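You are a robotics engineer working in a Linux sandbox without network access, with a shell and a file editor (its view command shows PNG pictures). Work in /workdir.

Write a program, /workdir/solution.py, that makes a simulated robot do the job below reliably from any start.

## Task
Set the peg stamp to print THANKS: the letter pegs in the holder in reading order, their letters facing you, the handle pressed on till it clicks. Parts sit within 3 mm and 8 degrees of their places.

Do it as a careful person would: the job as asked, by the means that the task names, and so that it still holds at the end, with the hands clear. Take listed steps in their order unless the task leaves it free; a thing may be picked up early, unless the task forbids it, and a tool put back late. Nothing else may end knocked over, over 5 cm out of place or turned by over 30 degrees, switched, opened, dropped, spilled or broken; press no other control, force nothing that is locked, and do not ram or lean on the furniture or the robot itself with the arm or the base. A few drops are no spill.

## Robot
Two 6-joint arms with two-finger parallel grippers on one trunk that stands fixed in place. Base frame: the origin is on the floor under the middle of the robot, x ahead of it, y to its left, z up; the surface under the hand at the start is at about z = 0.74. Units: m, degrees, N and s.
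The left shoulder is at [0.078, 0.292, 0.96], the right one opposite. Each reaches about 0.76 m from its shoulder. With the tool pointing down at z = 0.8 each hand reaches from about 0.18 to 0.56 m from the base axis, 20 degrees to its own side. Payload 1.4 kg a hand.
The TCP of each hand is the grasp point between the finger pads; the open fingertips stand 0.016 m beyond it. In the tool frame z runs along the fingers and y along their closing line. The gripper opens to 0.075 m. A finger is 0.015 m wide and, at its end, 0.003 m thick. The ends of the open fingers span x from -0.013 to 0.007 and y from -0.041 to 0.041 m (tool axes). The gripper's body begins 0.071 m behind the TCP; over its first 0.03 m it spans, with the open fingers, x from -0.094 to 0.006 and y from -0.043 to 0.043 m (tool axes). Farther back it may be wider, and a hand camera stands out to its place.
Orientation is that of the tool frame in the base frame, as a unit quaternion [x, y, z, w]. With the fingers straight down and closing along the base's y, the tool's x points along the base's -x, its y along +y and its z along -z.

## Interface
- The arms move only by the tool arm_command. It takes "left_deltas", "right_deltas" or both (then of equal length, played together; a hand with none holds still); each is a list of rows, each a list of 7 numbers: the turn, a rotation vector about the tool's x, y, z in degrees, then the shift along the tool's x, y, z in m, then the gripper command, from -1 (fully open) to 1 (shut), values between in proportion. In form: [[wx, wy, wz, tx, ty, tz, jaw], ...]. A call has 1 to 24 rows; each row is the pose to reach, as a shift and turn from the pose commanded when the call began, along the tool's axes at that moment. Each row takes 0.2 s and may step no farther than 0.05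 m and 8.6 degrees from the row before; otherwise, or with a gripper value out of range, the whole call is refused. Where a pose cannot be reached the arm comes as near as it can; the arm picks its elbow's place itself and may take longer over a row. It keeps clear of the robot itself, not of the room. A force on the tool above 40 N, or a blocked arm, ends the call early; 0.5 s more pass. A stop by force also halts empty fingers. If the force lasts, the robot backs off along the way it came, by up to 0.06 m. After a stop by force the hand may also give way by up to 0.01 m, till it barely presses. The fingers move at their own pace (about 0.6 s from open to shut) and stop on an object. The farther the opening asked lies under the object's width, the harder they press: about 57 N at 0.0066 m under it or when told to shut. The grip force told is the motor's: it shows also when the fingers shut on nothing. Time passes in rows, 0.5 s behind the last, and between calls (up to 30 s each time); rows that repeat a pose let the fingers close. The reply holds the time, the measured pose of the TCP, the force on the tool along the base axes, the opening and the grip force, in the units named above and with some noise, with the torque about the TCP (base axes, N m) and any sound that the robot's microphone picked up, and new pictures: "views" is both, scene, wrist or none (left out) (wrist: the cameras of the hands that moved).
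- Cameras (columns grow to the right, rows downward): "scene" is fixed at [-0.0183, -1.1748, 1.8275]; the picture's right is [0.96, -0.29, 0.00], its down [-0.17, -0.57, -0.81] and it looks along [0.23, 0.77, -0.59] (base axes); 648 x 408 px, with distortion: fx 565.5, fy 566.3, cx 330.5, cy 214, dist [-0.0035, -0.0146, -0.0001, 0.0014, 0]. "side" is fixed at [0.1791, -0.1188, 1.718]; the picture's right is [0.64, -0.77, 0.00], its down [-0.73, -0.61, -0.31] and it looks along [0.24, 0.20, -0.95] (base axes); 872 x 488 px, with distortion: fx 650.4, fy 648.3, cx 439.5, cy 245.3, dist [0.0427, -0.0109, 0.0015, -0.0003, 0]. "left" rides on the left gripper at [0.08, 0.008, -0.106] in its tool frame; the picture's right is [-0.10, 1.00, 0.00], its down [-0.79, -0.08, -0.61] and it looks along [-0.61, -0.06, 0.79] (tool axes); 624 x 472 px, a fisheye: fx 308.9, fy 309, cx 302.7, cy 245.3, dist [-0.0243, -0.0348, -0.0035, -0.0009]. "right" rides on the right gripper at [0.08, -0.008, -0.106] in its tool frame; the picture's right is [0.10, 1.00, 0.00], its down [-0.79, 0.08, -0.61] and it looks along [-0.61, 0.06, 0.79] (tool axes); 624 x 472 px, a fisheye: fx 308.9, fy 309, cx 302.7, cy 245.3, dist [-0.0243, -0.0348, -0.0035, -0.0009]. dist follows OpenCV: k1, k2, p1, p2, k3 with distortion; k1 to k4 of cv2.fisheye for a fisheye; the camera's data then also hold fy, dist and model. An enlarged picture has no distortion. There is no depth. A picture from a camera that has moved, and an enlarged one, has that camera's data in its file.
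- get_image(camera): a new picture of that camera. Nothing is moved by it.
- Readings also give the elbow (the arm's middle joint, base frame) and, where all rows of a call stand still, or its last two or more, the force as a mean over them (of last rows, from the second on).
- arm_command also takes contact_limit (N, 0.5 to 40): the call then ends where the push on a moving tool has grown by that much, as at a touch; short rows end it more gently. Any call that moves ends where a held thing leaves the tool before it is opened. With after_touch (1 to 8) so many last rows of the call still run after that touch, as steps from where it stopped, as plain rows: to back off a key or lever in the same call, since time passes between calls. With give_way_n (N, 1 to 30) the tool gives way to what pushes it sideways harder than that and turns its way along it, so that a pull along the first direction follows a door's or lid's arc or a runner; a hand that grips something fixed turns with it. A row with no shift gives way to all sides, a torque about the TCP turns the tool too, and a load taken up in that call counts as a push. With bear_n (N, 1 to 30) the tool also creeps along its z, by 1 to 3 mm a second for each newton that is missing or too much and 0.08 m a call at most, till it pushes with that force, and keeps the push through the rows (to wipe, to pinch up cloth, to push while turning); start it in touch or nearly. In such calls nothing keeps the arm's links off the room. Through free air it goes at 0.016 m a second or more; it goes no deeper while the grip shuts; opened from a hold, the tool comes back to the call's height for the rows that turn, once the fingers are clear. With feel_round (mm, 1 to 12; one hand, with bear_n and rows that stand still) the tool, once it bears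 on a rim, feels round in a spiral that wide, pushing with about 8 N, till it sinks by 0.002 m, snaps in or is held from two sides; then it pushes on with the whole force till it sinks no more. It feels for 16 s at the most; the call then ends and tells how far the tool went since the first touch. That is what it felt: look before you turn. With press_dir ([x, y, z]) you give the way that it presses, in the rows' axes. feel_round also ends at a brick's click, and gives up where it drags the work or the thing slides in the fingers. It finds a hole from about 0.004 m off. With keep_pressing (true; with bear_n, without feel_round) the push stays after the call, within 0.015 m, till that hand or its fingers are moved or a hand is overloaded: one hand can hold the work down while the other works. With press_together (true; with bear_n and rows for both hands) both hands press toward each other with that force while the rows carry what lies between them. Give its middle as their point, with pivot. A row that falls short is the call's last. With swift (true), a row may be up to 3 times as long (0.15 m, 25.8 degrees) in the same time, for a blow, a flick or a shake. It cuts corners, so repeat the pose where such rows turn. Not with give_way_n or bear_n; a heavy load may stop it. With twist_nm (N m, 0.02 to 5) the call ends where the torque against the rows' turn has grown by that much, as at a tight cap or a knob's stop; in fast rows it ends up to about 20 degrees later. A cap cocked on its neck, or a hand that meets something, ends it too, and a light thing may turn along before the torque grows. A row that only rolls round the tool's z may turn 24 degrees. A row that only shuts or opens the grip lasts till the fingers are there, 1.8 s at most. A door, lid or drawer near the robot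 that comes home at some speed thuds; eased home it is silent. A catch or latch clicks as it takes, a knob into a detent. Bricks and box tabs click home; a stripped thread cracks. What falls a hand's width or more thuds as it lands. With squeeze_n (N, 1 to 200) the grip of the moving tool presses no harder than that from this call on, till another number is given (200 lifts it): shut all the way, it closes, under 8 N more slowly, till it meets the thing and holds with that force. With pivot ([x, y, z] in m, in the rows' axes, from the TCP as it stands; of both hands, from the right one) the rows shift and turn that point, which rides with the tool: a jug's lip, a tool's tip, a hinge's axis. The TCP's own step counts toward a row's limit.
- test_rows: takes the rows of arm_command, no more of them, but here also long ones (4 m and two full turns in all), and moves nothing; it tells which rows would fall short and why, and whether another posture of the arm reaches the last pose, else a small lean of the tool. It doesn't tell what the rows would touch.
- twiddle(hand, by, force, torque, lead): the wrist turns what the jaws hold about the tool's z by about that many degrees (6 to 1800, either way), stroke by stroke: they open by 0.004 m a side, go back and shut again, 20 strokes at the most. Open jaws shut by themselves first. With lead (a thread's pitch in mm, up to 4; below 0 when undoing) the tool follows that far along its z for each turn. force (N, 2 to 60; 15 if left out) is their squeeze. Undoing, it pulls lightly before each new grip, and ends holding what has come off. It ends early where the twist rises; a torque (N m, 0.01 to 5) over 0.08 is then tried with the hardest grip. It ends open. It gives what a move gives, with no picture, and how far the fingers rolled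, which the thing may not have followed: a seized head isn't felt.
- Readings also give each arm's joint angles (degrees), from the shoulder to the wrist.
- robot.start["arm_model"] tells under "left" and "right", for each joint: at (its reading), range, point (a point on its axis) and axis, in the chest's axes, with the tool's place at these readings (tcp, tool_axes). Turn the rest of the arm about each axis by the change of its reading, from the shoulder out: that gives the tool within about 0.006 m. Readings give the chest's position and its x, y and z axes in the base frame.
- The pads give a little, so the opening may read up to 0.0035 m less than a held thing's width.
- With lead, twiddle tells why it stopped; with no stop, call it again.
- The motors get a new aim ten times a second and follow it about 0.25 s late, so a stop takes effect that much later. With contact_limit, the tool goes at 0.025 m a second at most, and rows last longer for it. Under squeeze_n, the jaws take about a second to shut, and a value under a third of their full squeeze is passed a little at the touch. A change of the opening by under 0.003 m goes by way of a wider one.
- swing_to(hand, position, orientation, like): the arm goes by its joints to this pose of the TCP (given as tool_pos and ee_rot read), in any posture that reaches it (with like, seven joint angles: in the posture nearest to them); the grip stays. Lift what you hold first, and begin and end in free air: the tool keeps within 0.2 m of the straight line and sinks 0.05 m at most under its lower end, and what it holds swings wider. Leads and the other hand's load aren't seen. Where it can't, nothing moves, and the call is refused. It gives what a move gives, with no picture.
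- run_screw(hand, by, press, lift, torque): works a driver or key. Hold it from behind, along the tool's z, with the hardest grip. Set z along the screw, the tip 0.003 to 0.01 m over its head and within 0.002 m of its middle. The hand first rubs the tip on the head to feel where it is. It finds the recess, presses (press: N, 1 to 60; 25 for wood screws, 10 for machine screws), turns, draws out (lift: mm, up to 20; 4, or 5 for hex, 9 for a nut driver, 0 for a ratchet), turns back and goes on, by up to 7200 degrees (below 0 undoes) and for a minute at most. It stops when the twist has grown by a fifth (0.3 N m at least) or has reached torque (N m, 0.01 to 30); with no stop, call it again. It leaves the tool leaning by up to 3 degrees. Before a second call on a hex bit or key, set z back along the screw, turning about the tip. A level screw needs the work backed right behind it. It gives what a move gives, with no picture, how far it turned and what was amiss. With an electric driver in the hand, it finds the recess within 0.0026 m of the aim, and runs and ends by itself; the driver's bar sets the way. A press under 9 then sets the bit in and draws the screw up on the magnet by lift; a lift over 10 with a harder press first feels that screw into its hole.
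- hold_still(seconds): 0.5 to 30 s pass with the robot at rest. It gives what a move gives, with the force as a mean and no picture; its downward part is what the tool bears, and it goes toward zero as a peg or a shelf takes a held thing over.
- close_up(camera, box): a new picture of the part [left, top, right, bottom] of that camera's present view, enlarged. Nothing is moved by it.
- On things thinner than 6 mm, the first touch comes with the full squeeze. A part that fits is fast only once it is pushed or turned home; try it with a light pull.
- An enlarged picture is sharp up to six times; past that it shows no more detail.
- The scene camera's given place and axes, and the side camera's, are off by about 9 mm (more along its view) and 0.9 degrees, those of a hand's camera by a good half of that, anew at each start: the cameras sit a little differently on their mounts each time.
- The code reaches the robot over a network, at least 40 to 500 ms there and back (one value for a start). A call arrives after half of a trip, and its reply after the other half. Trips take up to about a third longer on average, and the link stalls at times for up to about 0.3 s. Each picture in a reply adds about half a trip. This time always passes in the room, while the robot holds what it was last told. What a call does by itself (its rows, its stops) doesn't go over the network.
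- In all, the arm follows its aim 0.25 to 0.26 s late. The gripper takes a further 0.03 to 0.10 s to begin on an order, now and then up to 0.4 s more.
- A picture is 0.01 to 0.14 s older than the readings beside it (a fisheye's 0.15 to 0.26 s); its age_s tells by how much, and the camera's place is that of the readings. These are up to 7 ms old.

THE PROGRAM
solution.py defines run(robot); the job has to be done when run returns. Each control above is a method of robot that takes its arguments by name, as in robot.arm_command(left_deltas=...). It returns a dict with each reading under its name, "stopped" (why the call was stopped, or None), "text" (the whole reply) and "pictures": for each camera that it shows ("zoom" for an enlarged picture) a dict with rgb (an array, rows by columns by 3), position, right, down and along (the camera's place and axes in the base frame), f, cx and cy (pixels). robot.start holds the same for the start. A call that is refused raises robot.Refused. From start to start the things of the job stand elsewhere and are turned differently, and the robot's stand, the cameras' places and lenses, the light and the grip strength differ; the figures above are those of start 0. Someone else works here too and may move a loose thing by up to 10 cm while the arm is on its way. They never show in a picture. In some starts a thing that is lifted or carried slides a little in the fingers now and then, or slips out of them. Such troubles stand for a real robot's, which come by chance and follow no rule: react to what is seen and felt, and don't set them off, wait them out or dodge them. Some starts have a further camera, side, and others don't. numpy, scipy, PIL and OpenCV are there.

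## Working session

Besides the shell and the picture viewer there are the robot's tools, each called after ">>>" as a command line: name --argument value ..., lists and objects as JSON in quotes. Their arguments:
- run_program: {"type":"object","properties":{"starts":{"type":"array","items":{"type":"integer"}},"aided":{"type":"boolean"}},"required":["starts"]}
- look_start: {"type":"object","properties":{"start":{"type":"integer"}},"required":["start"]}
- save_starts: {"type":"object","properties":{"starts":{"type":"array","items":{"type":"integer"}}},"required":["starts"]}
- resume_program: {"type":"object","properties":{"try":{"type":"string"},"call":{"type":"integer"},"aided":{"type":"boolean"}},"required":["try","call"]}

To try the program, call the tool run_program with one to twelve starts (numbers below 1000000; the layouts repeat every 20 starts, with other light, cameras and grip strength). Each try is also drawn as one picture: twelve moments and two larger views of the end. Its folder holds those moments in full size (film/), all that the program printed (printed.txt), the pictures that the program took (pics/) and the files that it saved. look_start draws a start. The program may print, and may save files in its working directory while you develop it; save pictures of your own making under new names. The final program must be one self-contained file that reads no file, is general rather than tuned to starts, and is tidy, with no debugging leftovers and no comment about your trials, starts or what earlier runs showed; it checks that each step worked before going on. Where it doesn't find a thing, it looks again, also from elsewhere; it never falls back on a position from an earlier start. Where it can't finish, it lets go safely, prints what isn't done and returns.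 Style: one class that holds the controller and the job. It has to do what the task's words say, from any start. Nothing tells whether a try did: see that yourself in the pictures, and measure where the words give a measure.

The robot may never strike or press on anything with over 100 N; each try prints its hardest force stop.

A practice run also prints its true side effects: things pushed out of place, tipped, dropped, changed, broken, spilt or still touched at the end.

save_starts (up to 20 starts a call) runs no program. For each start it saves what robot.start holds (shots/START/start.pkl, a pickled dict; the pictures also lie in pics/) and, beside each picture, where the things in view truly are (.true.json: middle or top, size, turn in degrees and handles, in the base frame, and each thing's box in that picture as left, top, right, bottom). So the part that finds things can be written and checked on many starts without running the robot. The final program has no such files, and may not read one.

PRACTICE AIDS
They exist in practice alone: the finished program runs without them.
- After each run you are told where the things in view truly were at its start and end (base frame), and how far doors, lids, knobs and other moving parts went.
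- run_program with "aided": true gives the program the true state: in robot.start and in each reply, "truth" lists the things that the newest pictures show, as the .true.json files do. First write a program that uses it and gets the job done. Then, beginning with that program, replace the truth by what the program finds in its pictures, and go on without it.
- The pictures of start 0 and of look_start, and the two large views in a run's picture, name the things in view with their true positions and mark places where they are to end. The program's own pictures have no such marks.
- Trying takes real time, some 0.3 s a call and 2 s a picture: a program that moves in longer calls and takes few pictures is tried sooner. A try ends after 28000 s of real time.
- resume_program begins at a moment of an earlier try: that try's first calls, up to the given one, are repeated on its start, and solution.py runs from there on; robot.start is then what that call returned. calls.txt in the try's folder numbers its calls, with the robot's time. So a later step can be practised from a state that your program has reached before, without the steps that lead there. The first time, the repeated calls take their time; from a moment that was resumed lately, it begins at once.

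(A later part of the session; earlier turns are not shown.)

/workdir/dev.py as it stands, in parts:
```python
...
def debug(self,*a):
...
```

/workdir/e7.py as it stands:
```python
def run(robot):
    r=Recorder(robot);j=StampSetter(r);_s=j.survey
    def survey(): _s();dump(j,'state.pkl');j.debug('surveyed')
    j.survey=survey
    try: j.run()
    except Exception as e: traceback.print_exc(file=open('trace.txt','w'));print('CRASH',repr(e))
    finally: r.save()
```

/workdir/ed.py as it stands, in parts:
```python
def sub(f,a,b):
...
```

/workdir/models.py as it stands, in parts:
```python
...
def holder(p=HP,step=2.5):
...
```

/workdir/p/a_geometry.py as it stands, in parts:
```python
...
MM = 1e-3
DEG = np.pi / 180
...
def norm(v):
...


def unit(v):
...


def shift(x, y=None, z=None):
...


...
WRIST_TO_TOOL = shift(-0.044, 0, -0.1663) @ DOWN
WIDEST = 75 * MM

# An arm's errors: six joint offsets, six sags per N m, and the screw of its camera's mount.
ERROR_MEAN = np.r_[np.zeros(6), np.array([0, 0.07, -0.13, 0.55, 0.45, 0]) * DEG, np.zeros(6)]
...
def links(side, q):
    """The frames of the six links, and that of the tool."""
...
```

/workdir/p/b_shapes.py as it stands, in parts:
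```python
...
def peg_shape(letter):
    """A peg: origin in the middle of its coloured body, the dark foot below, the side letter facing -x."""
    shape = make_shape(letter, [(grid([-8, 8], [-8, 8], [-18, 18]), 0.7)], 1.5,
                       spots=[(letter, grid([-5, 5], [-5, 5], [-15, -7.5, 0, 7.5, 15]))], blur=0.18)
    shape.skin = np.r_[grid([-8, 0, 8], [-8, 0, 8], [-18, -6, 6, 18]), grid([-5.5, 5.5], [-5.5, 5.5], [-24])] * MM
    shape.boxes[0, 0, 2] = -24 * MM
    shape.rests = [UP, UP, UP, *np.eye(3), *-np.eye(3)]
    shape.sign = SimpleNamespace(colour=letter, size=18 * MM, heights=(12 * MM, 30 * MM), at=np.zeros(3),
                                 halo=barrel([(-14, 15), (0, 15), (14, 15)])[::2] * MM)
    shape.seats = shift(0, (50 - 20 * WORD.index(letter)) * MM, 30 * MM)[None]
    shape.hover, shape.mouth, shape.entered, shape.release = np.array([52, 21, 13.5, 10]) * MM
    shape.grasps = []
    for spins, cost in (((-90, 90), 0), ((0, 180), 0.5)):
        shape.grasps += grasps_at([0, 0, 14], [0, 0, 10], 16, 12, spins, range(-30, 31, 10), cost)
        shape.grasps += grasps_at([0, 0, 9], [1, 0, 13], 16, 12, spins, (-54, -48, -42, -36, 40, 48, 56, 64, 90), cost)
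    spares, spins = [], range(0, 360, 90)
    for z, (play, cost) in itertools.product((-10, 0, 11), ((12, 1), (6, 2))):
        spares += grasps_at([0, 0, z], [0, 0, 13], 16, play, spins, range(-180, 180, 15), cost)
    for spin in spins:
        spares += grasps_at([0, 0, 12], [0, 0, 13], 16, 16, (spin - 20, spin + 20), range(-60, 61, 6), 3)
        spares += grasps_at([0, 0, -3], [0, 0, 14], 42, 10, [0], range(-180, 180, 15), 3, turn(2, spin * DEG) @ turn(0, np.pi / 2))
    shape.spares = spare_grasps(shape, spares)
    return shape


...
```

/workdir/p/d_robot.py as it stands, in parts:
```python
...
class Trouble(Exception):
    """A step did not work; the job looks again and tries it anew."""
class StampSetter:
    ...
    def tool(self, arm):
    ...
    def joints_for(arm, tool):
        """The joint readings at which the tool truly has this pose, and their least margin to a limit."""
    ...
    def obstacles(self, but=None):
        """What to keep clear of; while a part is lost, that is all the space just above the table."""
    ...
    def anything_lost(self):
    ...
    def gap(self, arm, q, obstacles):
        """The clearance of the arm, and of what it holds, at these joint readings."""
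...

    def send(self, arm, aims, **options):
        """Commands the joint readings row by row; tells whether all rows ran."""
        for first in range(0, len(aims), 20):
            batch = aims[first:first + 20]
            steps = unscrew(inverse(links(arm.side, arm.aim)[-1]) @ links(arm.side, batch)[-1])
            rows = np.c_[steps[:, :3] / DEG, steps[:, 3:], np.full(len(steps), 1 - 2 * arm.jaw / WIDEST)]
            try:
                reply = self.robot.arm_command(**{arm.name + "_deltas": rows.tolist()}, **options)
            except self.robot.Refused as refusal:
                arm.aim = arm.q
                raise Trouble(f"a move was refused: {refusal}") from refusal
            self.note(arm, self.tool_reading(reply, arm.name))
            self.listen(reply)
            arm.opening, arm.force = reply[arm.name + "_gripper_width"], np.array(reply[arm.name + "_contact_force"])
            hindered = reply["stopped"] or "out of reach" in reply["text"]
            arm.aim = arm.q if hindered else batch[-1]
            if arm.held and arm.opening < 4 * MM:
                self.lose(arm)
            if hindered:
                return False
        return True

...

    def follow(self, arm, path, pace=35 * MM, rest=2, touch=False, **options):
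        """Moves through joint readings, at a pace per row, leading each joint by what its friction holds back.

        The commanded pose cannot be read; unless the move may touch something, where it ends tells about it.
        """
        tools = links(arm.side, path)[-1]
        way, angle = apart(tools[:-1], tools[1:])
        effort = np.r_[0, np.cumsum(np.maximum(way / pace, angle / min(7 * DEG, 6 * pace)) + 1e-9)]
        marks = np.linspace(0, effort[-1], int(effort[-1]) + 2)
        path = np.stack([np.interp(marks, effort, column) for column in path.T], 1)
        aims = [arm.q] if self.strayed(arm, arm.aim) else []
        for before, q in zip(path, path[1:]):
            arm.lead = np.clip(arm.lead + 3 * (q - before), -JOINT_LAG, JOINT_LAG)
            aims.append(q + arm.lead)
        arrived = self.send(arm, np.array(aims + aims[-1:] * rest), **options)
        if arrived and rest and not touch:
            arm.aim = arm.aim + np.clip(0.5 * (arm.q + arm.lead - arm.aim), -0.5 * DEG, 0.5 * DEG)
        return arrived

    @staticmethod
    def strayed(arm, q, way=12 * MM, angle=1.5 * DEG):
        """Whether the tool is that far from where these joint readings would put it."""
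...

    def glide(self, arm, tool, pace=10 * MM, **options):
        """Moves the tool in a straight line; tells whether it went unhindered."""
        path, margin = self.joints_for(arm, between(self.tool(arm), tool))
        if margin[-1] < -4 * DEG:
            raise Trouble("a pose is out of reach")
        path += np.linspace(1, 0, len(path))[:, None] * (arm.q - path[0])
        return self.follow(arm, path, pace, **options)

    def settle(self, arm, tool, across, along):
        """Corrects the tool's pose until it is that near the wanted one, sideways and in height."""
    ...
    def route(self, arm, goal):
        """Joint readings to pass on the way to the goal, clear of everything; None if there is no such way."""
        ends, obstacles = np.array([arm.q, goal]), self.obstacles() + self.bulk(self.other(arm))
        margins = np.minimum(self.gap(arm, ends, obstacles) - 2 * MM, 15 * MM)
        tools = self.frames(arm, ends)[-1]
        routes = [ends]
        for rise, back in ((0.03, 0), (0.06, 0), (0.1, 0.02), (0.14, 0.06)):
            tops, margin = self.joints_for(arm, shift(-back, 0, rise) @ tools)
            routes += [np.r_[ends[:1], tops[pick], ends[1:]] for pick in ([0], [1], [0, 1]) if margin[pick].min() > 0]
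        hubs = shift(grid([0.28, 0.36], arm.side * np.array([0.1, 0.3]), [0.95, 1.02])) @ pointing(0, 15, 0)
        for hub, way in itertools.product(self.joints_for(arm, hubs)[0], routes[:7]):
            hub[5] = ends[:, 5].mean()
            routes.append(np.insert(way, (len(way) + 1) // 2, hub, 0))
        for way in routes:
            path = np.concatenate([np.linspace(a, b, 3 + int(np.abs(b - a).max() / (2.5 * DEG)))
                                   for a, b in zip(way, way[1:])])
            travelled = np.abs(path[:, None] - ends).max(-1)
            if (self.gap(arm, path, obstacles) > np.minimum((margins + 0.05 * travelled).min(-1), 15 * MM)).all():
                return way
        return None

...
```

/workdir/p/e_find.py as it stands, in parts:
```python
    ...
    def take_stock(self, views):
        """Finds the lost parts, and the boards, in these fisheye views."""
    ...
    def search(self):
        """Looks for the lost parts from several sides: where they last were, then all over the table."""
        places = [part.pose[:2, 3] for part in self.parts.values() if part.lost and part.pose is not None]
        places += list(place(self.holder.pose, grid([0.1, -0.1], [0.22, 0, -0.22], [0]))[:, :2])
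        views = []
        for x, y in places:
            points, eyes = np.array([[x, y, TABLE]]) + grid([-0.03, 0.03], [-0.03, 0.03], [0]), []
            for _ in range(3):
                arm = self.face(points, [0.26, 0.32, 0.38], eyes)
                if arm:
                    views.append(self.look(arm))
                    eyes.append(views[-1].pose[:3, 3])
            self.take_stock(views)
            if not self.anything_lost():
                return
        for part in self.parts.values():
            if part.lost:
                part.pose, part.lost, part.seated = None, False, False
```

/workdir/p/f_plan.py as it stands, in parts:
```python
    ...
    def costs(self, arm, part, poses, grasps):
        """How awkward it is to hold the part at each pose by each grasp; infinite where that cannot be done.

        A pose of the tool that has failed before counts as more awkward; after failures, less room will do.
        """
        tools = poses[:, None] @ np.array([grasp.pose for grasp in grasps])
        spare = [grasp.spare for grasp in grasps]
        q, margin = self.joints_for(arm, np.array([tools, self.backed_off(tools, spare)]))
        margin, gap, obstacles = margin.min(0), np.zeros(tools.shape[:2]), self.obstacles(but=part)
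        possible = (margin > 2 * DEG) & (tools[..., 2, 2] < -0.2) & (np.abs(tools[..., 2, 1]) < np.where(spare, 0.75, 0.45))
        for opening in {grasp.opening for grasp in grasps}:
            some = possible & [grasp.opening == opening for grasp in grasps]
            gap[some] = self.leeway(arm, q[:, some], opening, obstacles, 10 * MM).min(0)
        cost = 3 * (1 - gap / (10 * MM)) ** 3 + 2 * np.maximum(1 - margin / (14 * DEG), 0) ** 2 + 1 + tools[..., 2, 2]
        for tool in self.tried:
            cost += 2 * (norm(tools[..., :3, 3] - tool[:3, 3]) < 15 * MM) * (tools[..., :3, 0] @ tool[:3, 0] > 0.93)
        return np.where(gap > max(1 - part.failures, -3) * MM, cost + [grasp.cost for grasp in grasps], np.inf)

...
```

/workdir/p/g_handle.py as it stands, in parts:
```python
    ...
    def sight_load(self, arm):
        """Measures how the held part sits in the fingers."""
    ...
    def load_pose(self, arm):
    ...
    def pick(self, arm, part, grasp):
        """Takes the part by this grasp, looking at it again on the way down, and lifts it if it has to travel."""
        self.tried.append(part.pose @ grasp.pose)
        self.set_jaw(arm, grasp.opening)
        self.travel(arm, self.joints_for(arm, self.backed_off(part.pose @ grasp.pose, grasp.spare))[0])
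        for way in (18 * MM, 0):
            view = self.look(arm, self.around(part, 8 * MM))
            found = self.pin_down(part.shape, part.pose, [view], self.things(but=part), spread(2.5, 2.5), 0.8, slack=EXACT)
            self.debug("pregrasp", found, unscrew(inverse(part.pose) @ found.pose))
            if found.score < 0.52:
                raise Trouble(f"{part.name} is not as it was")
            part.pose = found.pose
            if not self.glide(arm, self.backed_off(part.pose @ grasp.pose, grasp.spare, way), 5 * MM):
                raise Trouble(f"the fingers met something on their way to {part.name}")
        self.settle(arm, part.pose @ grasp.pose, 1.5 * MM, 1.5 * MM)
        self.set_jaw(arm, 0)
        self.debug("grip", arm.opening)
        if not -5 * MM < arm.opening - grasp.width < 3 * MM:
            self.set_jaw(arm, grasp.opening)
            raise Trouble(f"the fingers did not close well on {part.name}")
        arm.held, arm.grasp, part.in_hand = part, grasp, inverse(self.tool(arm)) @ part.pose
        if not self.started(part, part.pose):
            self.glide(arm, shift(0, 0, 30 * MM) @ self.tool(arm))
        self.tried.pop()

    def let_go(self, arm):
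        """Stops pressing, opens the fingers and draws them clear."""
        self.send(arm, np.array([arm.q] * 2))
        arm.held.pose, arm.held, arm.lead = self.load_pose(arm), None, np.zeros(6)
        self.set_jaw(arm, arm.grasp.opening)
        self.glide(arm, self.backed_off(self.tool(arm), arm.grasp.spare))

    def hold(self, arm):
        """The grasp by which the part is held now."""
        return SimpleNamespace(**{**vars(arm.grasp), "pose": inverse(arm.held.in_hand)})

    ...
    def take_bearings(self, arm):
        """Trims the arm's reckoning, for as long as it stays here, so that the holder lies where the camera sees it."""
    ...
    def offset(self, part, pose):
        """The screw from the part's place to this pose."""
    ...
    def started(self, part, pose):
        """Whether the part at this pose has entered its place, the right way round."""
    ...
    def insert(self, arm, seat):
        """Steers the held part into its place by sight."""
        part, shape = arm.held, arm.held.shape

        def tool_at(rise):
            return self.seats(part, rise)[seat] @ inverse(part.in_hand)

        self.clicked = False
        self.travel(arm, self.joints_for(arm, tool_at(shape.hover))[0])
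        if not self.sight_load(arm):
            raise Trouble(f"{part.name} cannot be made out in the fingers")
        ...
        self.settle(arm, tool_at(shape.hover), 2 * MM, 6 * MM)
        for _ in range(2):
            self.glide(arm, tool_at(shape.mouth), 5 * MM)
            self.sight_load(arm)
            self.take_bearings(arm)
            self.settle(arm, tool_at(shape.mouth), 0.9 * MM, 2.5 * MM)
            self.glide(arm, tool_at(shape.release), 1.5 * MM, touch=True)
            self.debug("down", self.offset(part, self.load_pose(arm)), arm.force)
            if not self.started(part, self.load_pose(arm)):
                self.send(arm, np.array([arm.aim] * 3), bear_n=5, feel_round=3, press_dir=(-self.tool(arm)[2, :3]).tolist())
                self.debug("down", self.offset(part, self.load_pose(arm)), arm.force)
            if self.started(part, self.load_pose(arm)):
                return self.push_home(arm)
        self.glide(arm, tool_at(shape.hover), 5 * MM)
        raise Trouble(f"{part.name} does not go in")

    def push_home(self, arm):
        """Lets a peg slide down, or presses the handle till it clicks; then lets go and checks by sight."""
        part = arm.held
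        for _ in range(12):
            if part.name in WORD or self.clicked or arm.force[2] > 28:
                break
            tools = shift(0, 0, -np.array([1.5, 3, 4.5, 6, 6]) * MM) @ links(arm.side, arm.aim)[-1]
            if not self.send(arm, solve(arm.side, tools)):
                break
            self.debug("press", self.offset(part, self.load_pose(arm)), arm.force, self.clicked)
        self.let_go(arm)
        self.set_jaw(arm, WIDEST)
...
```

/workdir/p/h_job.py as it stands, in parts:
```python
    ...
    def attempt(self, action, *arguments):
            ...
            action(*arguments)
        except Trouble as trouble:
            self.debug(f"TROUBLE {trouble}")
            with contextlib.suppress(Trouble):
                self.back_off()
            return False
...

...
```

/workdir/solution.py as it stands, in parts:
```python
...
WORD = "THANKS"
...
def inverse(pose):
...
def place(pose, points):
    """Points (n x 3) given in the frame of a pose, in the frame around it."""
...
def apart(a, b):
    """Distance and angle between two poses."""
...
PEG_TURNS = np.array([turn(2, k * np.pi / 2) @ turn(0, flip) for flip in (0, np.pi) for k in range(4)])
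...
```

```bash
cd /workdir && python - <<'EOF'
import glob,re
rows=[]
for d in sorted(glob.glob('runs/01[4-9]*')):
    try: L=open(d+'/debug.txt').read().split('\n')
    except: continue
    cur=None;downs=[]
    for l in L:
        w=l.split()
        if len(w)<2: continue
        if w[1]=='deliver': cur=w[2];downs=[]
        if w[1]=='down': downs.append(re.findall(r'-?\d+\.?\d*',l.split('down')[1]))
        if w[1]=='seat' and downs:
            rows.append((cur,downs,w[3],d[5:]));downs=[]
import numpy as np
pegs=[r for r in rows if r[0]!='handle']
first=np.array([list(map(float,r[1][0])) for r in pegs])
print(len(pegs),np.histogram(first[:,5],np.arange(5,23))[0], first[:,:5].std(0))
for r in pegs:
    if float(r[1][0][5])>12 or r[2]!='True': print(r[3],r[0],r[2],' || '.join(' '.join(x) for x in r[1]))
print('handle')
for r in rows:
    if r[0]=='handle': print(r[3],r[2],' || '.join(' '.join(x) for x in r[1]))
EOF
```

```text
125 [ 0  1  2  3 16 19 20 22 24 15  3  0  0  0  0  0  0] [0.16185722 0.17878881 0.13445237 0.74090798 0.74698584]
014_start11 H True -0.3 -0.2 0.0 0.9 -1.2 14.0 -0.4 -0.2 1.5 || -0.3 -0.2 -0.1 1.1 -1.2 13.3 -2.9 1.6 2.3
014_start11 N True 0.1 -0.3 -0.1 -0.5 -0.1 12.4 -0.8 -0.3 1.3
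014_start11 K True 0.2 -0.1 0.1 0.2 0.5 13.1 -0.1 -0.2 1.9
014_start12 T True -0.0 0.1 0.1 1.3 -0.1 12.9 0.9 -0.9 2.
014_start12 H True -0.1 -0.1 0.0 0.4 0.3 12.2 -0.5 0.9 0.1
014_start16 T True 0.3 -0.0 -0.2 0.1 1.2 13.4 0.6 1.4 1.5
014_start16 A True 0.2 -0.2 -0.0 1.0 0.8 14.5 0.9 1. 2.5 || 0.1 -0.2 -0.0 1.0 0.7 14.0 0.2 0.7 3.1 || 0.1 -0.2 -0.0 1.0 0.7 14.0 1.6 1.8 3.3 || -0.2 0.1 -0.1 -1.0 -1.2 11.7 -0.6 0.6 1.8
014_start16 K True 0.0 0.0 -0.2 -0.7 0.2 13.6 -2.9 2.1 1.3 || 0.3 0.2 0.0 -0.8 0.2 6.6 -1.6 1.9 0.4
014_start17 T True -0.1 0.3 -0.2 -0.2 -1.0 12.3 -2. 0.8 0.5
014_start17 A True -0.2 -0.2 -0.1 0.6 -1.0 12.1 -2.1 2.2 1.5
014_start17 N False 0.1 0.0 0.0 -1.0 0.1 9.4 0.4 0.4 1.5
014_start17 S True -0.1 -0.0 -0.1 -0.5 0.1 13.5 -0.3 -0.5 1.1
014_start5 T True -0.1 0.3 0.2 0.2 -0.4 13.2 -1. 0. 1.
014_start5 H True 0.1 -0.1 0.2 0.0 0.8 14.4 -1.4 -0.5 2. || 0.3 0.1 0.2 0.2 1.1 13.5 0.6 1.8 2.1
014_start5 K True 0.1 -0.1 -0.0 0.5 1.0 13.2 1.7 2.1 2.1
014_start5 S True -0.0 -0.2 -0.0 1.4 -0.2 13.3 4. -2.9 1.1
014_start6 T True 0.1 0.1 0.0 -0.9 0.1 14.3 1.4 -1.2 4.8 || 0.1 0.1 0.0 -0.9 0.1 13.8 -2.6 1.4 4.3 || 0.1 0.1 0.1 -1.0 0.1 13.8 -0.3 1.1 4.3 || -0.3 -0.3 -0.1 1.1 -1.3 12.7 -0.2 -1.1 2.
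014_start6 A True 0.0 -0.0 0.2 -0.4 -0.2 12.9 -2.1 1.6 1.9
014_start6 N True 0.4 -0.2 -0.1 1.6 1.9 13.2 -0.5 0.2 1.6
014_start6 K True 0.1 -0.6 0.0 2.2 0.6 14.0 -2.3 -1.4 0.9 || 0.1 -0.6 0.0 2.2 0.6 13.5 -0.2 0.3 2.3 || 0.1 -0.6 -0.0 2.5 0.6 13.7 2.3 3.9 1.5 || 0.0 0.0 -0.0 0.7 -0.1 13.5 -0.8 -1.4 1.3
014_start8 A True -0.1 -0.2 -0.2 0.5 0.7 15.5 1.2 2.6 3.3 || 0.3 -0.4 0.2 0.1 0.7 14.6 2.5 2.3 3.5 || 0.3 -0.4 0.2 0.5 1.0 14.8 -1.7 -2.7 2.7 || -0.2 -0.2 0.1 -0.6 -0.1 13.4 -0.4 -0.2 1.6
014_start8 N True -0.0 -0.1 0.0 -0.2 -0.5 13.4 1.2 -0.4 1.9
017_start22 T True -0.1 0.1 0.0 1.0 -1.5 12.2 0.8 -0.7 2.5
017_start22 H True 0.3 -0.1 0.1 -0.0 1.0 13.3 -0.7 0. 1.5
017_start24 H True -0.1 -0.1 -0.0 0.6 0.4 12.8 -1.5 -0.4 1.2
017_start24 A True -0.2 -0.2 0.2 0.3 -0.5 14.0 1.5 -0.4 1.6 || -0.2 -0.2 0.2 0.6 -0.6 13.4 1.8 -0.9 3.3
017_start24 N True -0.3 -0.4 -0.1 0.5 -1.8 12.7 -3.2 0.8 1.8
017_start24 K True -0.3 -0.3 -0.1 0.8 -1.1 12.2 3. -1.5 1.
017_start24 S True -0.0 -0.3 0.1 1.1 -0.4 14.8 -0.2 -0.1 0. || -0.3 -0.3 0.0 1.1 -1.4 10.8 0. 0.5 0.8
017_start25 T True -0.3 -0.2 0.0 0.2 0.0 12.8 -1.1 0.3 1.2
017_start25 H True 0.1 -0.1 0.1 0.4 1.3 13.4 -4.1 -2.7 0.8
017_start25 A True -0.4 -0.0 -0.0 0.5 -1.3 12.9 -1. -0.1 0.7
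017_start25 K True -0.0 0.3 0.1 -0.5 1.0 14.9 0.7 1. 1.5 || 0.3 0.1 0.1 -0.2 1.7 12.8 4. 1.7 1.7
017_start27 T True 0.1 -0.0 0.1 0.7 -0.6 13.8 -0.6 -0.4 2.3 || -0.0 -0.2 0.1 0.6 -0.6 8.7 0.2 0.5 1.8
017_start27 A True -0.0 -0.1 0.1 0.2 -0.2 13.2 -1.1 0.5 2.
017_start27 N True -0.0 -0.0 0.1 0.3 -0.4 12.6 -0.2 -1. 1.9
017_start27 K True -0.2 0.0 -0.2 0.5 0.1 12.6 -0.9 -0.2 0.5
017_start27 S True -0.0 -0.0 0.3 0.6 -0.1 12.7 -1.1 1.1 1.5
017_start28 H True 0.2 -0.1 -0.1 0.1 -0.2 14.3 0. -0.4 2.4 || 0.2 -0.1 -0.1 0.2 -0.2 13.9 -1.8 0.1 3.1 || 0.2 -0.1 -0.1 0.2 -0.1 13.9 -0.5 -1. 3.5 || 0.2 -0.0 -0.0 -0.3 -0.2 13.4 -2.2 -2.2 2.1
017_start28 S True 0.1 -0.4 -0.1 2.0 0.8 13.7 -0.1 1.3 2.8 || 0.1 -0.3 0.0 1.8 0.7 13.4 -0.4 0.8 3.8
017_start33 H True -0.1 -0.3 0.1 -0.1 -0.9 14.0 2.7 -0.9 1.8 || -0.2 -0.2 0.1 -0.3 -1.0 12.9 -1.4 0.3 2.2
017_start33 A True -0.1 -0.2 0.1 0.7 -0.4 13.7 0.3 -0.6 0.7 || -0.1 -0.3 0.0 1.1 -0.5 12.2 1.1 -1.6 2.
017_start33 S True -0.1 -0.0 0.2 -1.4 0.7 13.0 -6.8 2.3 -0.1
017_start36 H False -0.0 0.0 -0.1 0.1 -0.2 10.7 -2.4 -3.4 0.3
017_start36 N True 0.0 -0.2 0.1 0.3 0.8 13.9 2.4 2.2 3.2 || 0.0 -0.2 0.1 0.2 0.6 13.5 0.8 1.5 3.7 || 0.0 -0.2 0.1 0.1 0.5 13.5 1.4 1.2 3.1
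017_start36 S True 0.2 0.1 0.0 -0.7 0.8 15.2 1.2 -2.1 2.8 || 0.2 -0.0 0.0 -0.5 1.3 14.1 1.8 -3.7 4.4 || 0.2 0.0 0.0 -0.9 1.5 14.1 -1. 0.7 2.8 || 0.1 0.2 -0.0 -0.3 0.5 10.2 -0.6 0.4 0.8
019_start21 H True -0.3 -0.2 0.2 0.8 -0.3 12.8 -0.6 1. 2.4
019_start21 A True 0.1 -0.0 0.0 0.4 -0.3 13.7 0.3 1. 2.5 || 0.2 -1.3 0.2 1.9 0.8 -2.1 -1.6 -1.6 10.1
019_start23 H True 0.0 -0.2 -0.1 1.3 -0.1 13.7 0.9 0. 1.3 || -0.0 -0.3 0.1 -0.2 0.1 -0.4 1.5 0.1 -0.2
019_start23 A True -0.2 -0.2 -0.0 1.1 -0.5 13.1 0.4 -0.1 1.9
019_start23 K True -0.0 0.1 0.1 -1.5 1.3 14.6 -2.3 2.4 1.7 || -0.2 0.0 0.1 0.5 -0.2 0.1 0.2 -0.9 0.2
019_start29 K True 0.1 0.0 -0.0 -0.3 0.2 12.5 -2.6 -1.4 1.
019_start30 T True -0.0 -0.2 0.1 1.1 -1.1 12.9 0.5 -1.2 1.5
019_start30 A True 0.1 0.1 0.1 0.4 -0.3 13.5 -1.8 1.1 1.5
019_start30 K True -0.1 -0.1 0.0 0.5 -0.1 13.8 -1.8 0.6 0.8 || 0.4 0.2 -0.3 2.2 -0.3 -2.5 -3.4 2.1 6.2
019_start32 A True -0.1 -0.3 0.2 0.9 -0.7 14.2 0.4 -0.4 4.3 || -0.5 0.1 0.2 0.1 -2.0 -0.8 0. -0.6 0.4
019_start32 N True 0.2 0.0 0.1 0.4 0.2 12.5 0.3 -0.6 2.9
019_start32 K True 0.1 0.1 -0.0 -0.6 0.5 13.0 0.4 0.2 1.3
019_start35 T True -0.1 -0.1 0.0 0.3 -0.9 12.6 0. -0.6 0.6
019_start35 N True 0.1 -0.0 -0.0 -0.7 0.9 15.6 -2.7 0.8 1.8 || -0.4 -1.3 0.4 0.8 1.5 -1.0 -4.1 2. 7.9
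019_start37 T False -0.0 -0.2 0.0 -0.6 -0.1 13.3 -0.8 -0.4 1.9
019_start37 T False -0.1 0.1 0.1 -0.6 -0.3 9.1 -0.5 0.2 -0.5
019_start39 T True 0.2 0.2 0.0 -1.1 0.7 14.5 -0.4 1.3 1.8 || 0.1 -0.9 0.3 -0.8 -0.9 -0.9 -0.5 0.3 0.1
019_start39 A True 0.0 0.0 -0.1 0.2 -0.6 12.9 1.7 -0.3 0.5
019_start39 S True -0.0 0.0 -0.0 0.4 -0.1 14.9 1.3 -1. 1.4 || -1.1 -0.3 -0.4 0.6 0.2 -1.5 -7.5 5.9 8.2
019_start42 T True 0.2 0.0 0.2 -0.1 0.1 14.6 -1.4 0.9 1.3 || -1.1 -0.9 0.6 0.9 -2.0 -3.3 -2.6 0.3 8.4
handle
014_start11 True 0.2 -0.3 -0.0 1.4 0.3 0.3 -0.4 0.4 0.4
014_start6 True -0.5 -1.6 0.8 6.1 -2.0 10.1 -0.7 1.4 3.9 || -0.9 -2.1 0.9 7.3 -2.7 10.3 -1.2 0.5 4.4 || -1.1 -2.3 0.9 7.9 -3.0 10.3 -0.2 0.2 5.6 || 0.3 -0.0 0.2 0.5 0.2 1.5 -0.8 1.4 1.7
017_start24 True -0.2 0.1 -0.1 -1.0 -0.8 2.1 -0.3 0.3 1.3
017_start25 True -0.2 0.2 -0.2 -0.9 0.3 2.7 -0.4 -0.2 0.1
017_start27 True -0.1 -0.4 0.1 1.6 -0.2 1.8 -0.6 0. 1.
017_start28 True 0.3 -0.2 0.1 0.6 0.5 1.9 -0.7 -0.2 2.5
017_start33 True 0.2 -0.5 -0.1 1.0 0.4 1.4 -1. 0.4 0.5
017_start34 True 0.1 -0.3 0.1 0.9 0.8 2.9 -0.8 -0.2 1.1
017_start36 True 0.0 0.1 0.2 0.5 0.3 2.0 -1. -0.9 2.2
019_start23 True 0.2 0.3 -0.1 -0.6 0.8 1.5 0.6 -0.2 0.6
019_start32 True -0.4 -0.4 0.1 1.1 -0.2 1.5 1.2 -0.2 1.9
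019_start35 True -0.1 -0.2 0.1 0.0 0.2 1.1 0. -0.2 2.
019_start39 True 0.0 -0.1 -0.1 0.7 0.6 0.5 0.4 0. 0.9
```

```bash
cd /workdir && cat ed.py t29.py; for d in runs/017* runs/019*; do echo $d; done | wc -l; python t29.py 017 019 2>&1 | tail -40
```

```text
def sub(f,a,b):
    s=open('/workdir/p/'+f).read();assert s.count(a)==1,(f,a,s.count(a));open('/workdir/p/'+f,'w').write(s.replace(a,b))
import pickle,glob,sys,numpy as np
for d in sorted(sum([glob.glob(f'runs/{a}*') for a in sys.argv[1:]],[])):
    try: L=pickle.load(open(d+'/log.pkl','rb'))
    except Exception: continue
    known=[];out=[]
    for i,(n,k,r) in enumerate(L):
        if not r.get('pictures'): continue
        tools=[np.array([x[2][h+'_tool_pos'] for x in L[max(0,i-14):i+1] if h+'_tool_pos' in x[2]]) for h in('left','right')]
        for t in r.get('truth') or []:
            if 'size' not in t or not any(w in t['name'] for w in('peg','rack','handle')): continue
            c=np.array(t['centre'])
            if all(nm!=t['name'] or np.linalg.norm(c-p)>.004 for nm,p in known):
                known.append((t['name'],c))
                dist=min(np.linalg.norm(T-c,axis=1).min() for T in tools if len(T))
                if i>0 and dist>(.035 if 'handle' not in t['name'] else .06): out.append((i,t['name'],c.round(3).tolist(),round(float(dist),3)))
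    print(d,out)
18
runs/017_start22 [(96, 'letter peg', [0.425, -0.035, 0.767], 0.044), (125, 'letter peg', [0.426, -0.055, 0.767], 0.04)]
runs/017_start24 [(5, 'peg holder', [0.525, 0.065, 0.758], 0.262), (5, 'letter rack', [0.525, 0.25, 0.75], 0.316), (5, 'letter rack', [0.525, -0.12, 0.75], 0.334), (5, 'handle rest', [0.625, 0.065, 0.749], 0.348), (115, 'letter peg', [0.525, 0.115, 0.767], 0.036), (147, 'letter peg', [0.525, 0.095, 0.767], 0.042), (203, 'letter peg', [0.525, 0.076, 0.767], 0.042), (232, 'letter peg', [0.525, 0.056, 0.767], 0.042), (263, 'letter peg', [0.526, 0.036, 0.767], 0.039), (292, 'letter peg', [0.526, 0.016, 0.767], 0.039)]
runs/017_start25 [(98, 'letter peg', [0.475, 0.115, 0.767], 0.041), (115, 'letter peg', [0.476, 0.091, 0.824], 0.04), (119, 'letter peg', [0.475, 0.091, 0.79], 0.04), (130, 'letter peg', [0.475, 0.094, 0.767], 0.053), (192, 'letter peg', [0.475, 0.074, 0.767], 0.041), (225, 'letter peg', [0.475, 0.055, 0.767], 0.04), (242, 'letter peg', [0.474, 0.036, 0.822], 0.036), (246, 'letter peg', [0.475, 0.032, 0.788], 0.036), (254, 'letter peg', [0.475, 0.035, 0.767], 0.049), (282, 'letter peg', [0.475, 0.015, 0.767], 0.039)]
runs/017_start27 [(91, 'letter peg', [0.426, 0.166, 0.767], 0.036), (119, 'letter peg', [0.425, 0.145, 0.767], 0.037), (151, 'letter peg', [0.426, 0.125, 0.767], 0.04), (181, 'letter peg', [0.426, 0.105, 0.767], 0.043), (208, 'letter peg', [0.425, 0.086, 0.767], 0.041), (235, 'letter peg', [0.426, 0.066, 0.767], 0.042)]
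runs/017_start28 [(5, 'letter rack', [0.375, 0.15, 0.75], 0.194), (109, 'letter peg', [0.375, 0.014, 0.767], 0.041), (147, 'letter peg', [0.375, -0.006, 0.767], 0.044), (164, 'letter peg', [0.241, -0.002, 0.786], 0.036), (172, 'letter peg', [0.24, -0.002, 0.761], 0.036), (199, 'letter peg', [0.375, -0.025, 0.767], 0.041), (228, 'letter peg', [0.376, -0.044, 0.767], 0.041), (284, 'letter peg', [0.375, -0.066, 0.767], 0.042), (340, 'letter peg', [0.375, -0.085, 0.767], 0.043)]
runs/017_start33 [(123, 'letter peg', [0.525, 0.144, 0.767], 0.038), (162, 'letter peg', [0.525, 0.126, 0.767], 0.038), (242, 'letter peg', [0.525, 0.085, 0.767], 0.036), (271, 'letter peg', [0.524, 0.066, 0.767], 0.036), (292, 'stamp handle', [0.663, 0.106, 0.794], 0.075), (295, 'stamp handle', [0.402, 0.186, 0.78], 0.075), (304, 'stamp handle', [0.408, 0.186, 0.753], 0.075)]
runs/017_start34 [(91, 'letter peg', [0.525, 0.114, 0.767], 0.043), (121, 'letter peg', [0.526, 0.095, 0.767], 0.042), (149, 'letter peg', [0.524, 0.075, 0.767], 0.038), (180, 'letter peg', [0.525, 0.055, 0.767], 0.039), (207, 'letter peg', [0.525, 0.035, 0.767], 0.043), (241, 'letter peg', [0.524, 0.015, 0.767], 0.038), (268, 'stamp handle', [0.395, 0.106, 0.778], 0.085), (276, 'stamp handle', [0.397, 0.106, 0.753], 0.086)]
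runs/017_start36 [(137, 'letter peg', [0.375, 0.064, 0.767], 0.041), (167, 'letter peg', [0.375, 0.044, 0.767], 0.043), (201, 'letter peg', [0.375, 0.024, 0.767], 0.04), (259, 'letter peg', [0.375, 0.004, 0.767], 0.045), (291, 'letter peg', [0.375, -0.015, 0.767], 0.041), (328, 'letter peg', [0.374, -0.035, 0.767], 0.041)]
runs/019_start21 [(96, 'letter peg', [0.375, 0.115, 0.767], 0.04), (151, 'letter peg', [0.376, 0.096, 0.767], 0.043)]
runs/019_start23 [(101, 'letter peg', [0.475, 0.115, 0.767], 0.039), (187, 'letter peg', [0.475, 0.076, 0.767], 0.041), (334, 'letter peg', [0.475, 0.016, 0.767], 0.038)]
runs/019_start29 [(101, 'letter peg', [0.375, 0.065, 0.767], 0.043), (151, 'letter peg', [0.375, 0.045, 0.767], 0.04), (210, 'letter peg', [0.375, 0.005, 0.767], 0.041), (242, 'letter peg', [0.375, -0.015, 0.767], 0.041), (270, 'letter peg', [0.374, -0.034, 0.767], 0.039), (389, 'letter peg', [0.384, 0.065, 0.763], 0.076), (389, 'letter peg', [0.384, 0.045, 0.762], 0.069), (389, 'letter peg', [0.384, 0.025, 0.762], 0.067), (389, 'letter peg', [0.384, 0.005, 0.762], 0.07), (389, 'letter peg', [0.383, -0.015, 0.762], 0.079), (389, 'letter peg', [0.383, -0.034, 0.763], 0.09), (389, 'stamp handle', [0.3, -0.066, 0.753], 0.085), (389, 'peg holder', [0.374, 0.016, 0.762], 0.065)]
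runs/019_start30 [(5, 'letter rack', [0.425, -0.12, 0.75], 0.286), (96, 'letter peg', [0.425, 0.116, 0.767], 0.041), (123, 'letter peg', [0.426, 0.094, 0.767], 0.044), (153, 'letter peg', [0.425, 0.075, 0.767], 0.043), (180, 'letter peg', [0.426, 0.055, 0.767], 0.042), (277, 'letter peg', [0.417, 0.115, 0.763], 0.073), (277, 'letter peg', [0.417, 0.095, 0.762], 0.072), (277, 'letter peg', [0.416, 0.076, 0.762], 0.076), (277, 'letter peg', [0.416, 0.056, 0.762], 0.084), (277, 'letter peg', [0.416, 0.036, 0.762], 0.097), (277, 'peg holder', [0.426, 0.066, 0.762], 0.085), (287, 'letter peg', [0.407, 0.074, 0.757], 0.111), (287, 'letter peg', [0.42, 0.055, 0.762], 0.122), (287, 'letter peg', [0.42, 0.035, 0.762], 0.132), (287, 'letter peg', [0.345, 0.176, 0.748], 0.078), (297, 'letter peg', [0.422, 0.114, 0.769], 0.12), (297, 'letter peg', [0.422, 0.095, 0.769], 0.127), (297, 'letter peg', [0.398, 0.075, 0.752], 0.128), (297, 'letter peg', [0.397, 0.056, 0.751], 0.138), (297, 'letter peg', [0.422, 0.035, 0.769], 0.16), (297, 'peg holder', [0.43, 0.065, 0.765], 0.149), (305, 'letter peg', [0.394, 0.086, 0.761], 0.115), (305, 'letter peg', [0.407, 0.071, 0.761], 0.132), (305, 'letter peg', [0.374, 0.065, 0.748], 0.121), (305, 'letter peg', [0.384, 0.048, 0.748], 0.137), (305, 'letter peg', [0.445, 0.026, 0.763], 0.183), (305, 'stamp handle', [0.501, -0.021, 0.753], 0.254), (305, 'peg holder', [0.433, 0.055, 0.76], 0.159), (305, 'handle rest', [0.531, 0.068, 0.749], 0.234), (312, 'letter peg', [0.397, 0.089, 0.761], 0.091), (312, 'letter peg', [0.41, 0.074, 0.761], 0.107), (329, 'letter peg', [0.387, 0.099, 0.761], 0.081), (329, 'letter peg', [0.403, 0.087, 0.761], 0.095), (329, 'letter peg', [0.37, 0.069, 0.749], 0.11), (329, 'letter peg', [0.445, 0.045, 0.758], 0.147), (329,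 'stamp handle', [0.514, -0.014, 0.753], 0.233), (329, 'peg holder', [0.431, 0.072, 0.759], 0.12), (329, 'handle rest', [0.541, 0.072, 0.749], 0.204)]
runs/019_start32 [(117, 'letter peg', [0.426, 0.115, 0.767], 0.043), (144, 'letter peg', [0.425, 0.095, 0.767], 0.038), (233, 'letter peg', [0.425, 0.055, 0.767], 0.043), (294, 'letter peg', [0.425, 0.036, 0.767], 0.044), (325, 'letter peg', [0.425, 0.015, 0.767], 0.04)]
runs/019_start35 [(94, 'letter peg', [0.425, 0.115, 0.767], 0.041), (122, 'letter peg', [0.425, 0.095, 0.767], 0.036), (247, 'letter peg', [0.425, 0.036, 0.767], 0.04), (276, 'letter peg', [0.425, 0.016, 0.767], 0.039)]
runs/019_start37 [(5, 'handle rest', [0.525, 0.015, 0.749], 0.276), (107, 'peg holder', [0.424, 0.016, 0.784], 0.071), (110, 'peg holder', [0.445, 0.026, 0.76], 0.074), (121, 'letter peg', [0.424, 0.076, 0.757], 0.043), (209, 'letter peg', [0.421, 0.048, 0.752], 0.055), (209, 'letter rack', [0.425, 0.188, 0.75], 0.071)]
runs/019_start38 [(109, 'letter peg', [0.353, 0.151, 0.748], 0.075)]
runs/019_start39 [(125, 'letter peg', [0.374, 0.045, 0.767], 0.045), (156, 'letter peg', [0.374, 0.026, 0.767], 0.041), (185, 'letter peg', [0.374, 0.006, 0.767], 0.037), (215, 'letter peg', [0.374, -0.015, 0.767], 0.042)]
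runs/019_start42 [(5, 'handle rest', [0.525, -0.085, 0.749], 0.315)]
```

```bash
cd /workdir && python - <<'EOF'
from ed import sub
# planner: impossible grasps stay impossible
sub('f_plan.py','margin, gap, obstacles = margin.min(0), np.zeros(tools.shape[:2]), self.obstacles(but=part)',
 'margin, gap, obstacles = margin.min(0), np.full(tools.shape[:2], -1.0), self.obstacles(but=part)')
# route: never into a goal that collides
sub('d_robot.py','''        margins = np.minimum(self.gap(arm, ends, obstacles) - 2 * MM, 15 * MM)
''','''        margins = np.clip(self.gap(arm, ends, obstacles) - 2 * MM, [-1, -6 * MM], 15 * MM)
''')
# follow: lead-in rows and resync
sub('d_robot.py','''        aims = [arm.q] if self.strayed(arm, arm.aim) else []
''','''        aims = list(np.linspace(arm.aim, arm.q, 5)[1:]) if self.strayed(arm, arm.aim) else []
''')
sub('d_robot.py','''        if arrived and rest and not touch:
            arm.aim = arm.aim + np.clip(0.5 * (arm.q + arm.lead - arm.aim), -0.5 * DEG, 0.5 * DEG)
        return arrived
''','''        if arrived and not touch:
            tools = links(arm.side, np.array([arm.aim, arm.q]))[-1]
            lag = tools[1, :3, 3] - tools[0, :3, 3]
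            if norm(lag) > 15 * MM and arm.force @ unit(lag) < 0.3 * STIFFNESS * norm(lag):
                arm.aim = arm.q + arm.lead
            elif rest:
                arm.aim = arm.aim + np.clip(0.5 * (arm.q + arm.lead - arm.aim), -0.5 * DEG, 0.5 * DEG)
        return arrived
''')
sub('a_geometry.py','WIDEST = 75 * MM\n','WIDEST = 75 * MM\nSTIFFNESS = 0.45 / MM\n')
sub('d_robot.py','''            try:
                reply = self.robot.arm_command(**{arm.name + "_deltas": rows.tolist()}, **options)
            except self.robot.Refused as refusal:
                arm.aim = arm.q
                raise Trouble(f"a move was refused: {refusal}") from refusal
''','''            reply = self.robot.arm_command(**{arm.name + "_deltas": rows.tolist()})
''')
sub('d_robot.py','def send(self, arm, aims, **options):','def send(self, arm, aims):')
sub('d_robot.py','def follow(self, arm, path, pace=35 * MM, rest=2, touch=False, **options):','def follow(self, arm, path, pace=35 * MM, rest=2, touch=False):')
sub('d_robot.py','aims[-1:] * rest), **options)','aims[-1:] * rest))')
sub('d_robot.py','def glide(self, arm, tool, pace=10 * MM, **options):','def glide(self, arm, tool, pace=10 * MM, touch=False):')
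sub('d_robot.py','return self.follow(arm, path, pace, **options)','return self.follow(arm, path, pace, touch=touch)')
sub('h_job.py','''        except Trouble as trouble:
            self.debug(f"TROUBLE {trouble}")
            with contextlib.suppress(Trouble):
''','''        except (Trouble, self.robot.Refused) as trouble:
            self.debug(f"TROUBLE {trouble}")
            with contextlib.suppress(Trouble, self.robot.Refused):
''')
# search without views
sub('e_find.py','''            self.take_stock(views)
            if not self.anything_lost():
''','''            if views:
                self.take_stock(views)
            if not self.anything_lost():
''')
sub('b_shapes.py','np.array([52, 21, 13.5, 10]) * MM','np.array([52, 21, 11.5, 10]) * MM')
sub('g_handle.py','''        for _ in range(2):
            self.glide(arm, tool_at(shape.mouth), 5 * MM)
            self.sight_load(arm)
            self.take_bearings(arm)
            self.settle(arm, tool_at(shape.mouth), 0.9 * MM, 2.5 * MM)
            self.glide(arm, tool_at(shape.release), 1.5 * MM, touch=True)
            self.debug("down", self.offset(part, self.load_pose(arm)), arm.force)
            if not self.started(part, self.load_pose(arm)):
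                self.send(arm, np.array([arm.aim] * 3), bear_n=5, feel_round=3, press_dir=(-self.tool(arm)[2, :3]).tolist())
                self.debug("down", self.offset(part, self.load_pose(arm)), arm.force)
            if self.started(part, self.load_pose(arm)):
                return self.push_home(arm)
        self.glide(arm, tool_at(shape.hover), 5 * MM)
        raise Trouble(f"{part.name} does not go in")
''','''        for _ in range(2):
            self.glide(arm, tool_at(shape.mouth + 7 * MM), 5 * MM)
            self.settle(arm, tool_at(shape.mouth + 7 * MM), 2 * MM, 4 * MM)
            self.glide(arm, tool_at(shape.mouth), 2.5 * MM)
            self.sight_load(arm)
            self.take_bearings(arm)
            self.settle(arm, tool_at(shape.mouth), 0.9 * MM, 2.5 * MM)
            if self.work_in(arm, tool_at(shape.release - 4 * MM)):
                return self.push_home(arm)
        self.glide(arm, tool_at(shape.hover), 5 * MM)
        raise Trouble(f"{part.name} does not go in")

    def work_in(self, arm, tool):
        """Lowers the held part and, where it catches on an edge, rubs it round in growing circles till it enters."""
        self.glide(arm, tool, 1.5 * MM, touch=True)
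        angles = np.linspace(0, 2.5 * np.pi, 16)
        for radius in (2.5 * MM, 4 * MM, 6 * MM):
            self.debug("down", self.offset(arm.held, self.load_pose(arm)), arm.force)
            if self.started(arm.held, self.load_pose(arm)):
                return True
            radii = radius * np.interp(angles, [0, 1, 7, angles[-1]], [0, 1, 1, 0])
            circle = shift(radii * np.cos(angles), radii * np.sin(angles), 0) @ tool
            self.follow(arm, self.joints_for(arm, circle)[0], radius / 2, touch=True)
        self.debug("down", self.offset(arm.held, self.load_pose(arm)), arm.force)
        return self.started(arm.held, self.load_pose(arm))
''')
EOF
grep -n "touch=True\|rest=" p/*.py
```

```text
p/d_robot.py:151:    def follow(self, arm, path, pace=35 * MM, rest=2, touch=False):
p/d_robot.py:218:    def travel(self, arm, goal, rest=3):
p/d_robot.py:238:            self.travel(arm, self.parking(arm), rest=0)
p/g_handle.py:156:        self.glide(arm, shift(0, 0, -2 * MM) @ pose @ inverse(part.in_hand), 3 * MM, touch=True)
p/g_handle.py:209:        self.glide(arm, tool, 1.5 * MM, touch=True)
p/g_handle.py:217:            self.follow(arm, self.joints_for(arm, circle)[0], radius / 2, touch=True)
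p/h_job.py:68:        self.glide(arm, shift(0, 0, -drops[np.argmax(gaps < MM)]) @ self.tool(arm), 4 * MM, touch=True)
```

```bash
cd /workdir && python - <<'EOF'
from ed import sub
sub('g_handle.py','''        if not self.started(part, part.pose):
            self.glide(arm, shift(0, 0, 30 * MM) @ self.tool(arm))
        self.tried.pop()
''','''        if not self.started(part, part.pose):
            self.loosen(arm)
            self.glide(arm, shift(0, 0, 30 * MM) @ self.tool(arm))
        self.tried.pop()

    def loosen(self, arm):
        """Rights a peg that sticks askew in a socket, lest the holder come up with it."""
        pose = inverse(self.holder.pose) @ self.load_pose(arm)
        x, y, z = place(pose, np.array([[0, 0, -22]]) * MM)[0] / MM
        if arm.held.name in WORD and abs(x) < 10 and abs(y) < 60 and z < 27:
            uprights = shift(0, (y // 20 * 20 + 10) * MM, (z + 22) * MM) @ PEG_TURNS[:4]
            upright = self.holder.pose @ uprights[apart(uprights, pose)[1].argmin()]
            self.glide(arm, upright @ inverse(arm.held.in_hand), 2 * MM, touch=True)
''')
EOF
cat p/[a-z]_*.py dev.py e7.py > solution.py && python -c "import solution"
```

```text
(no output)
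```

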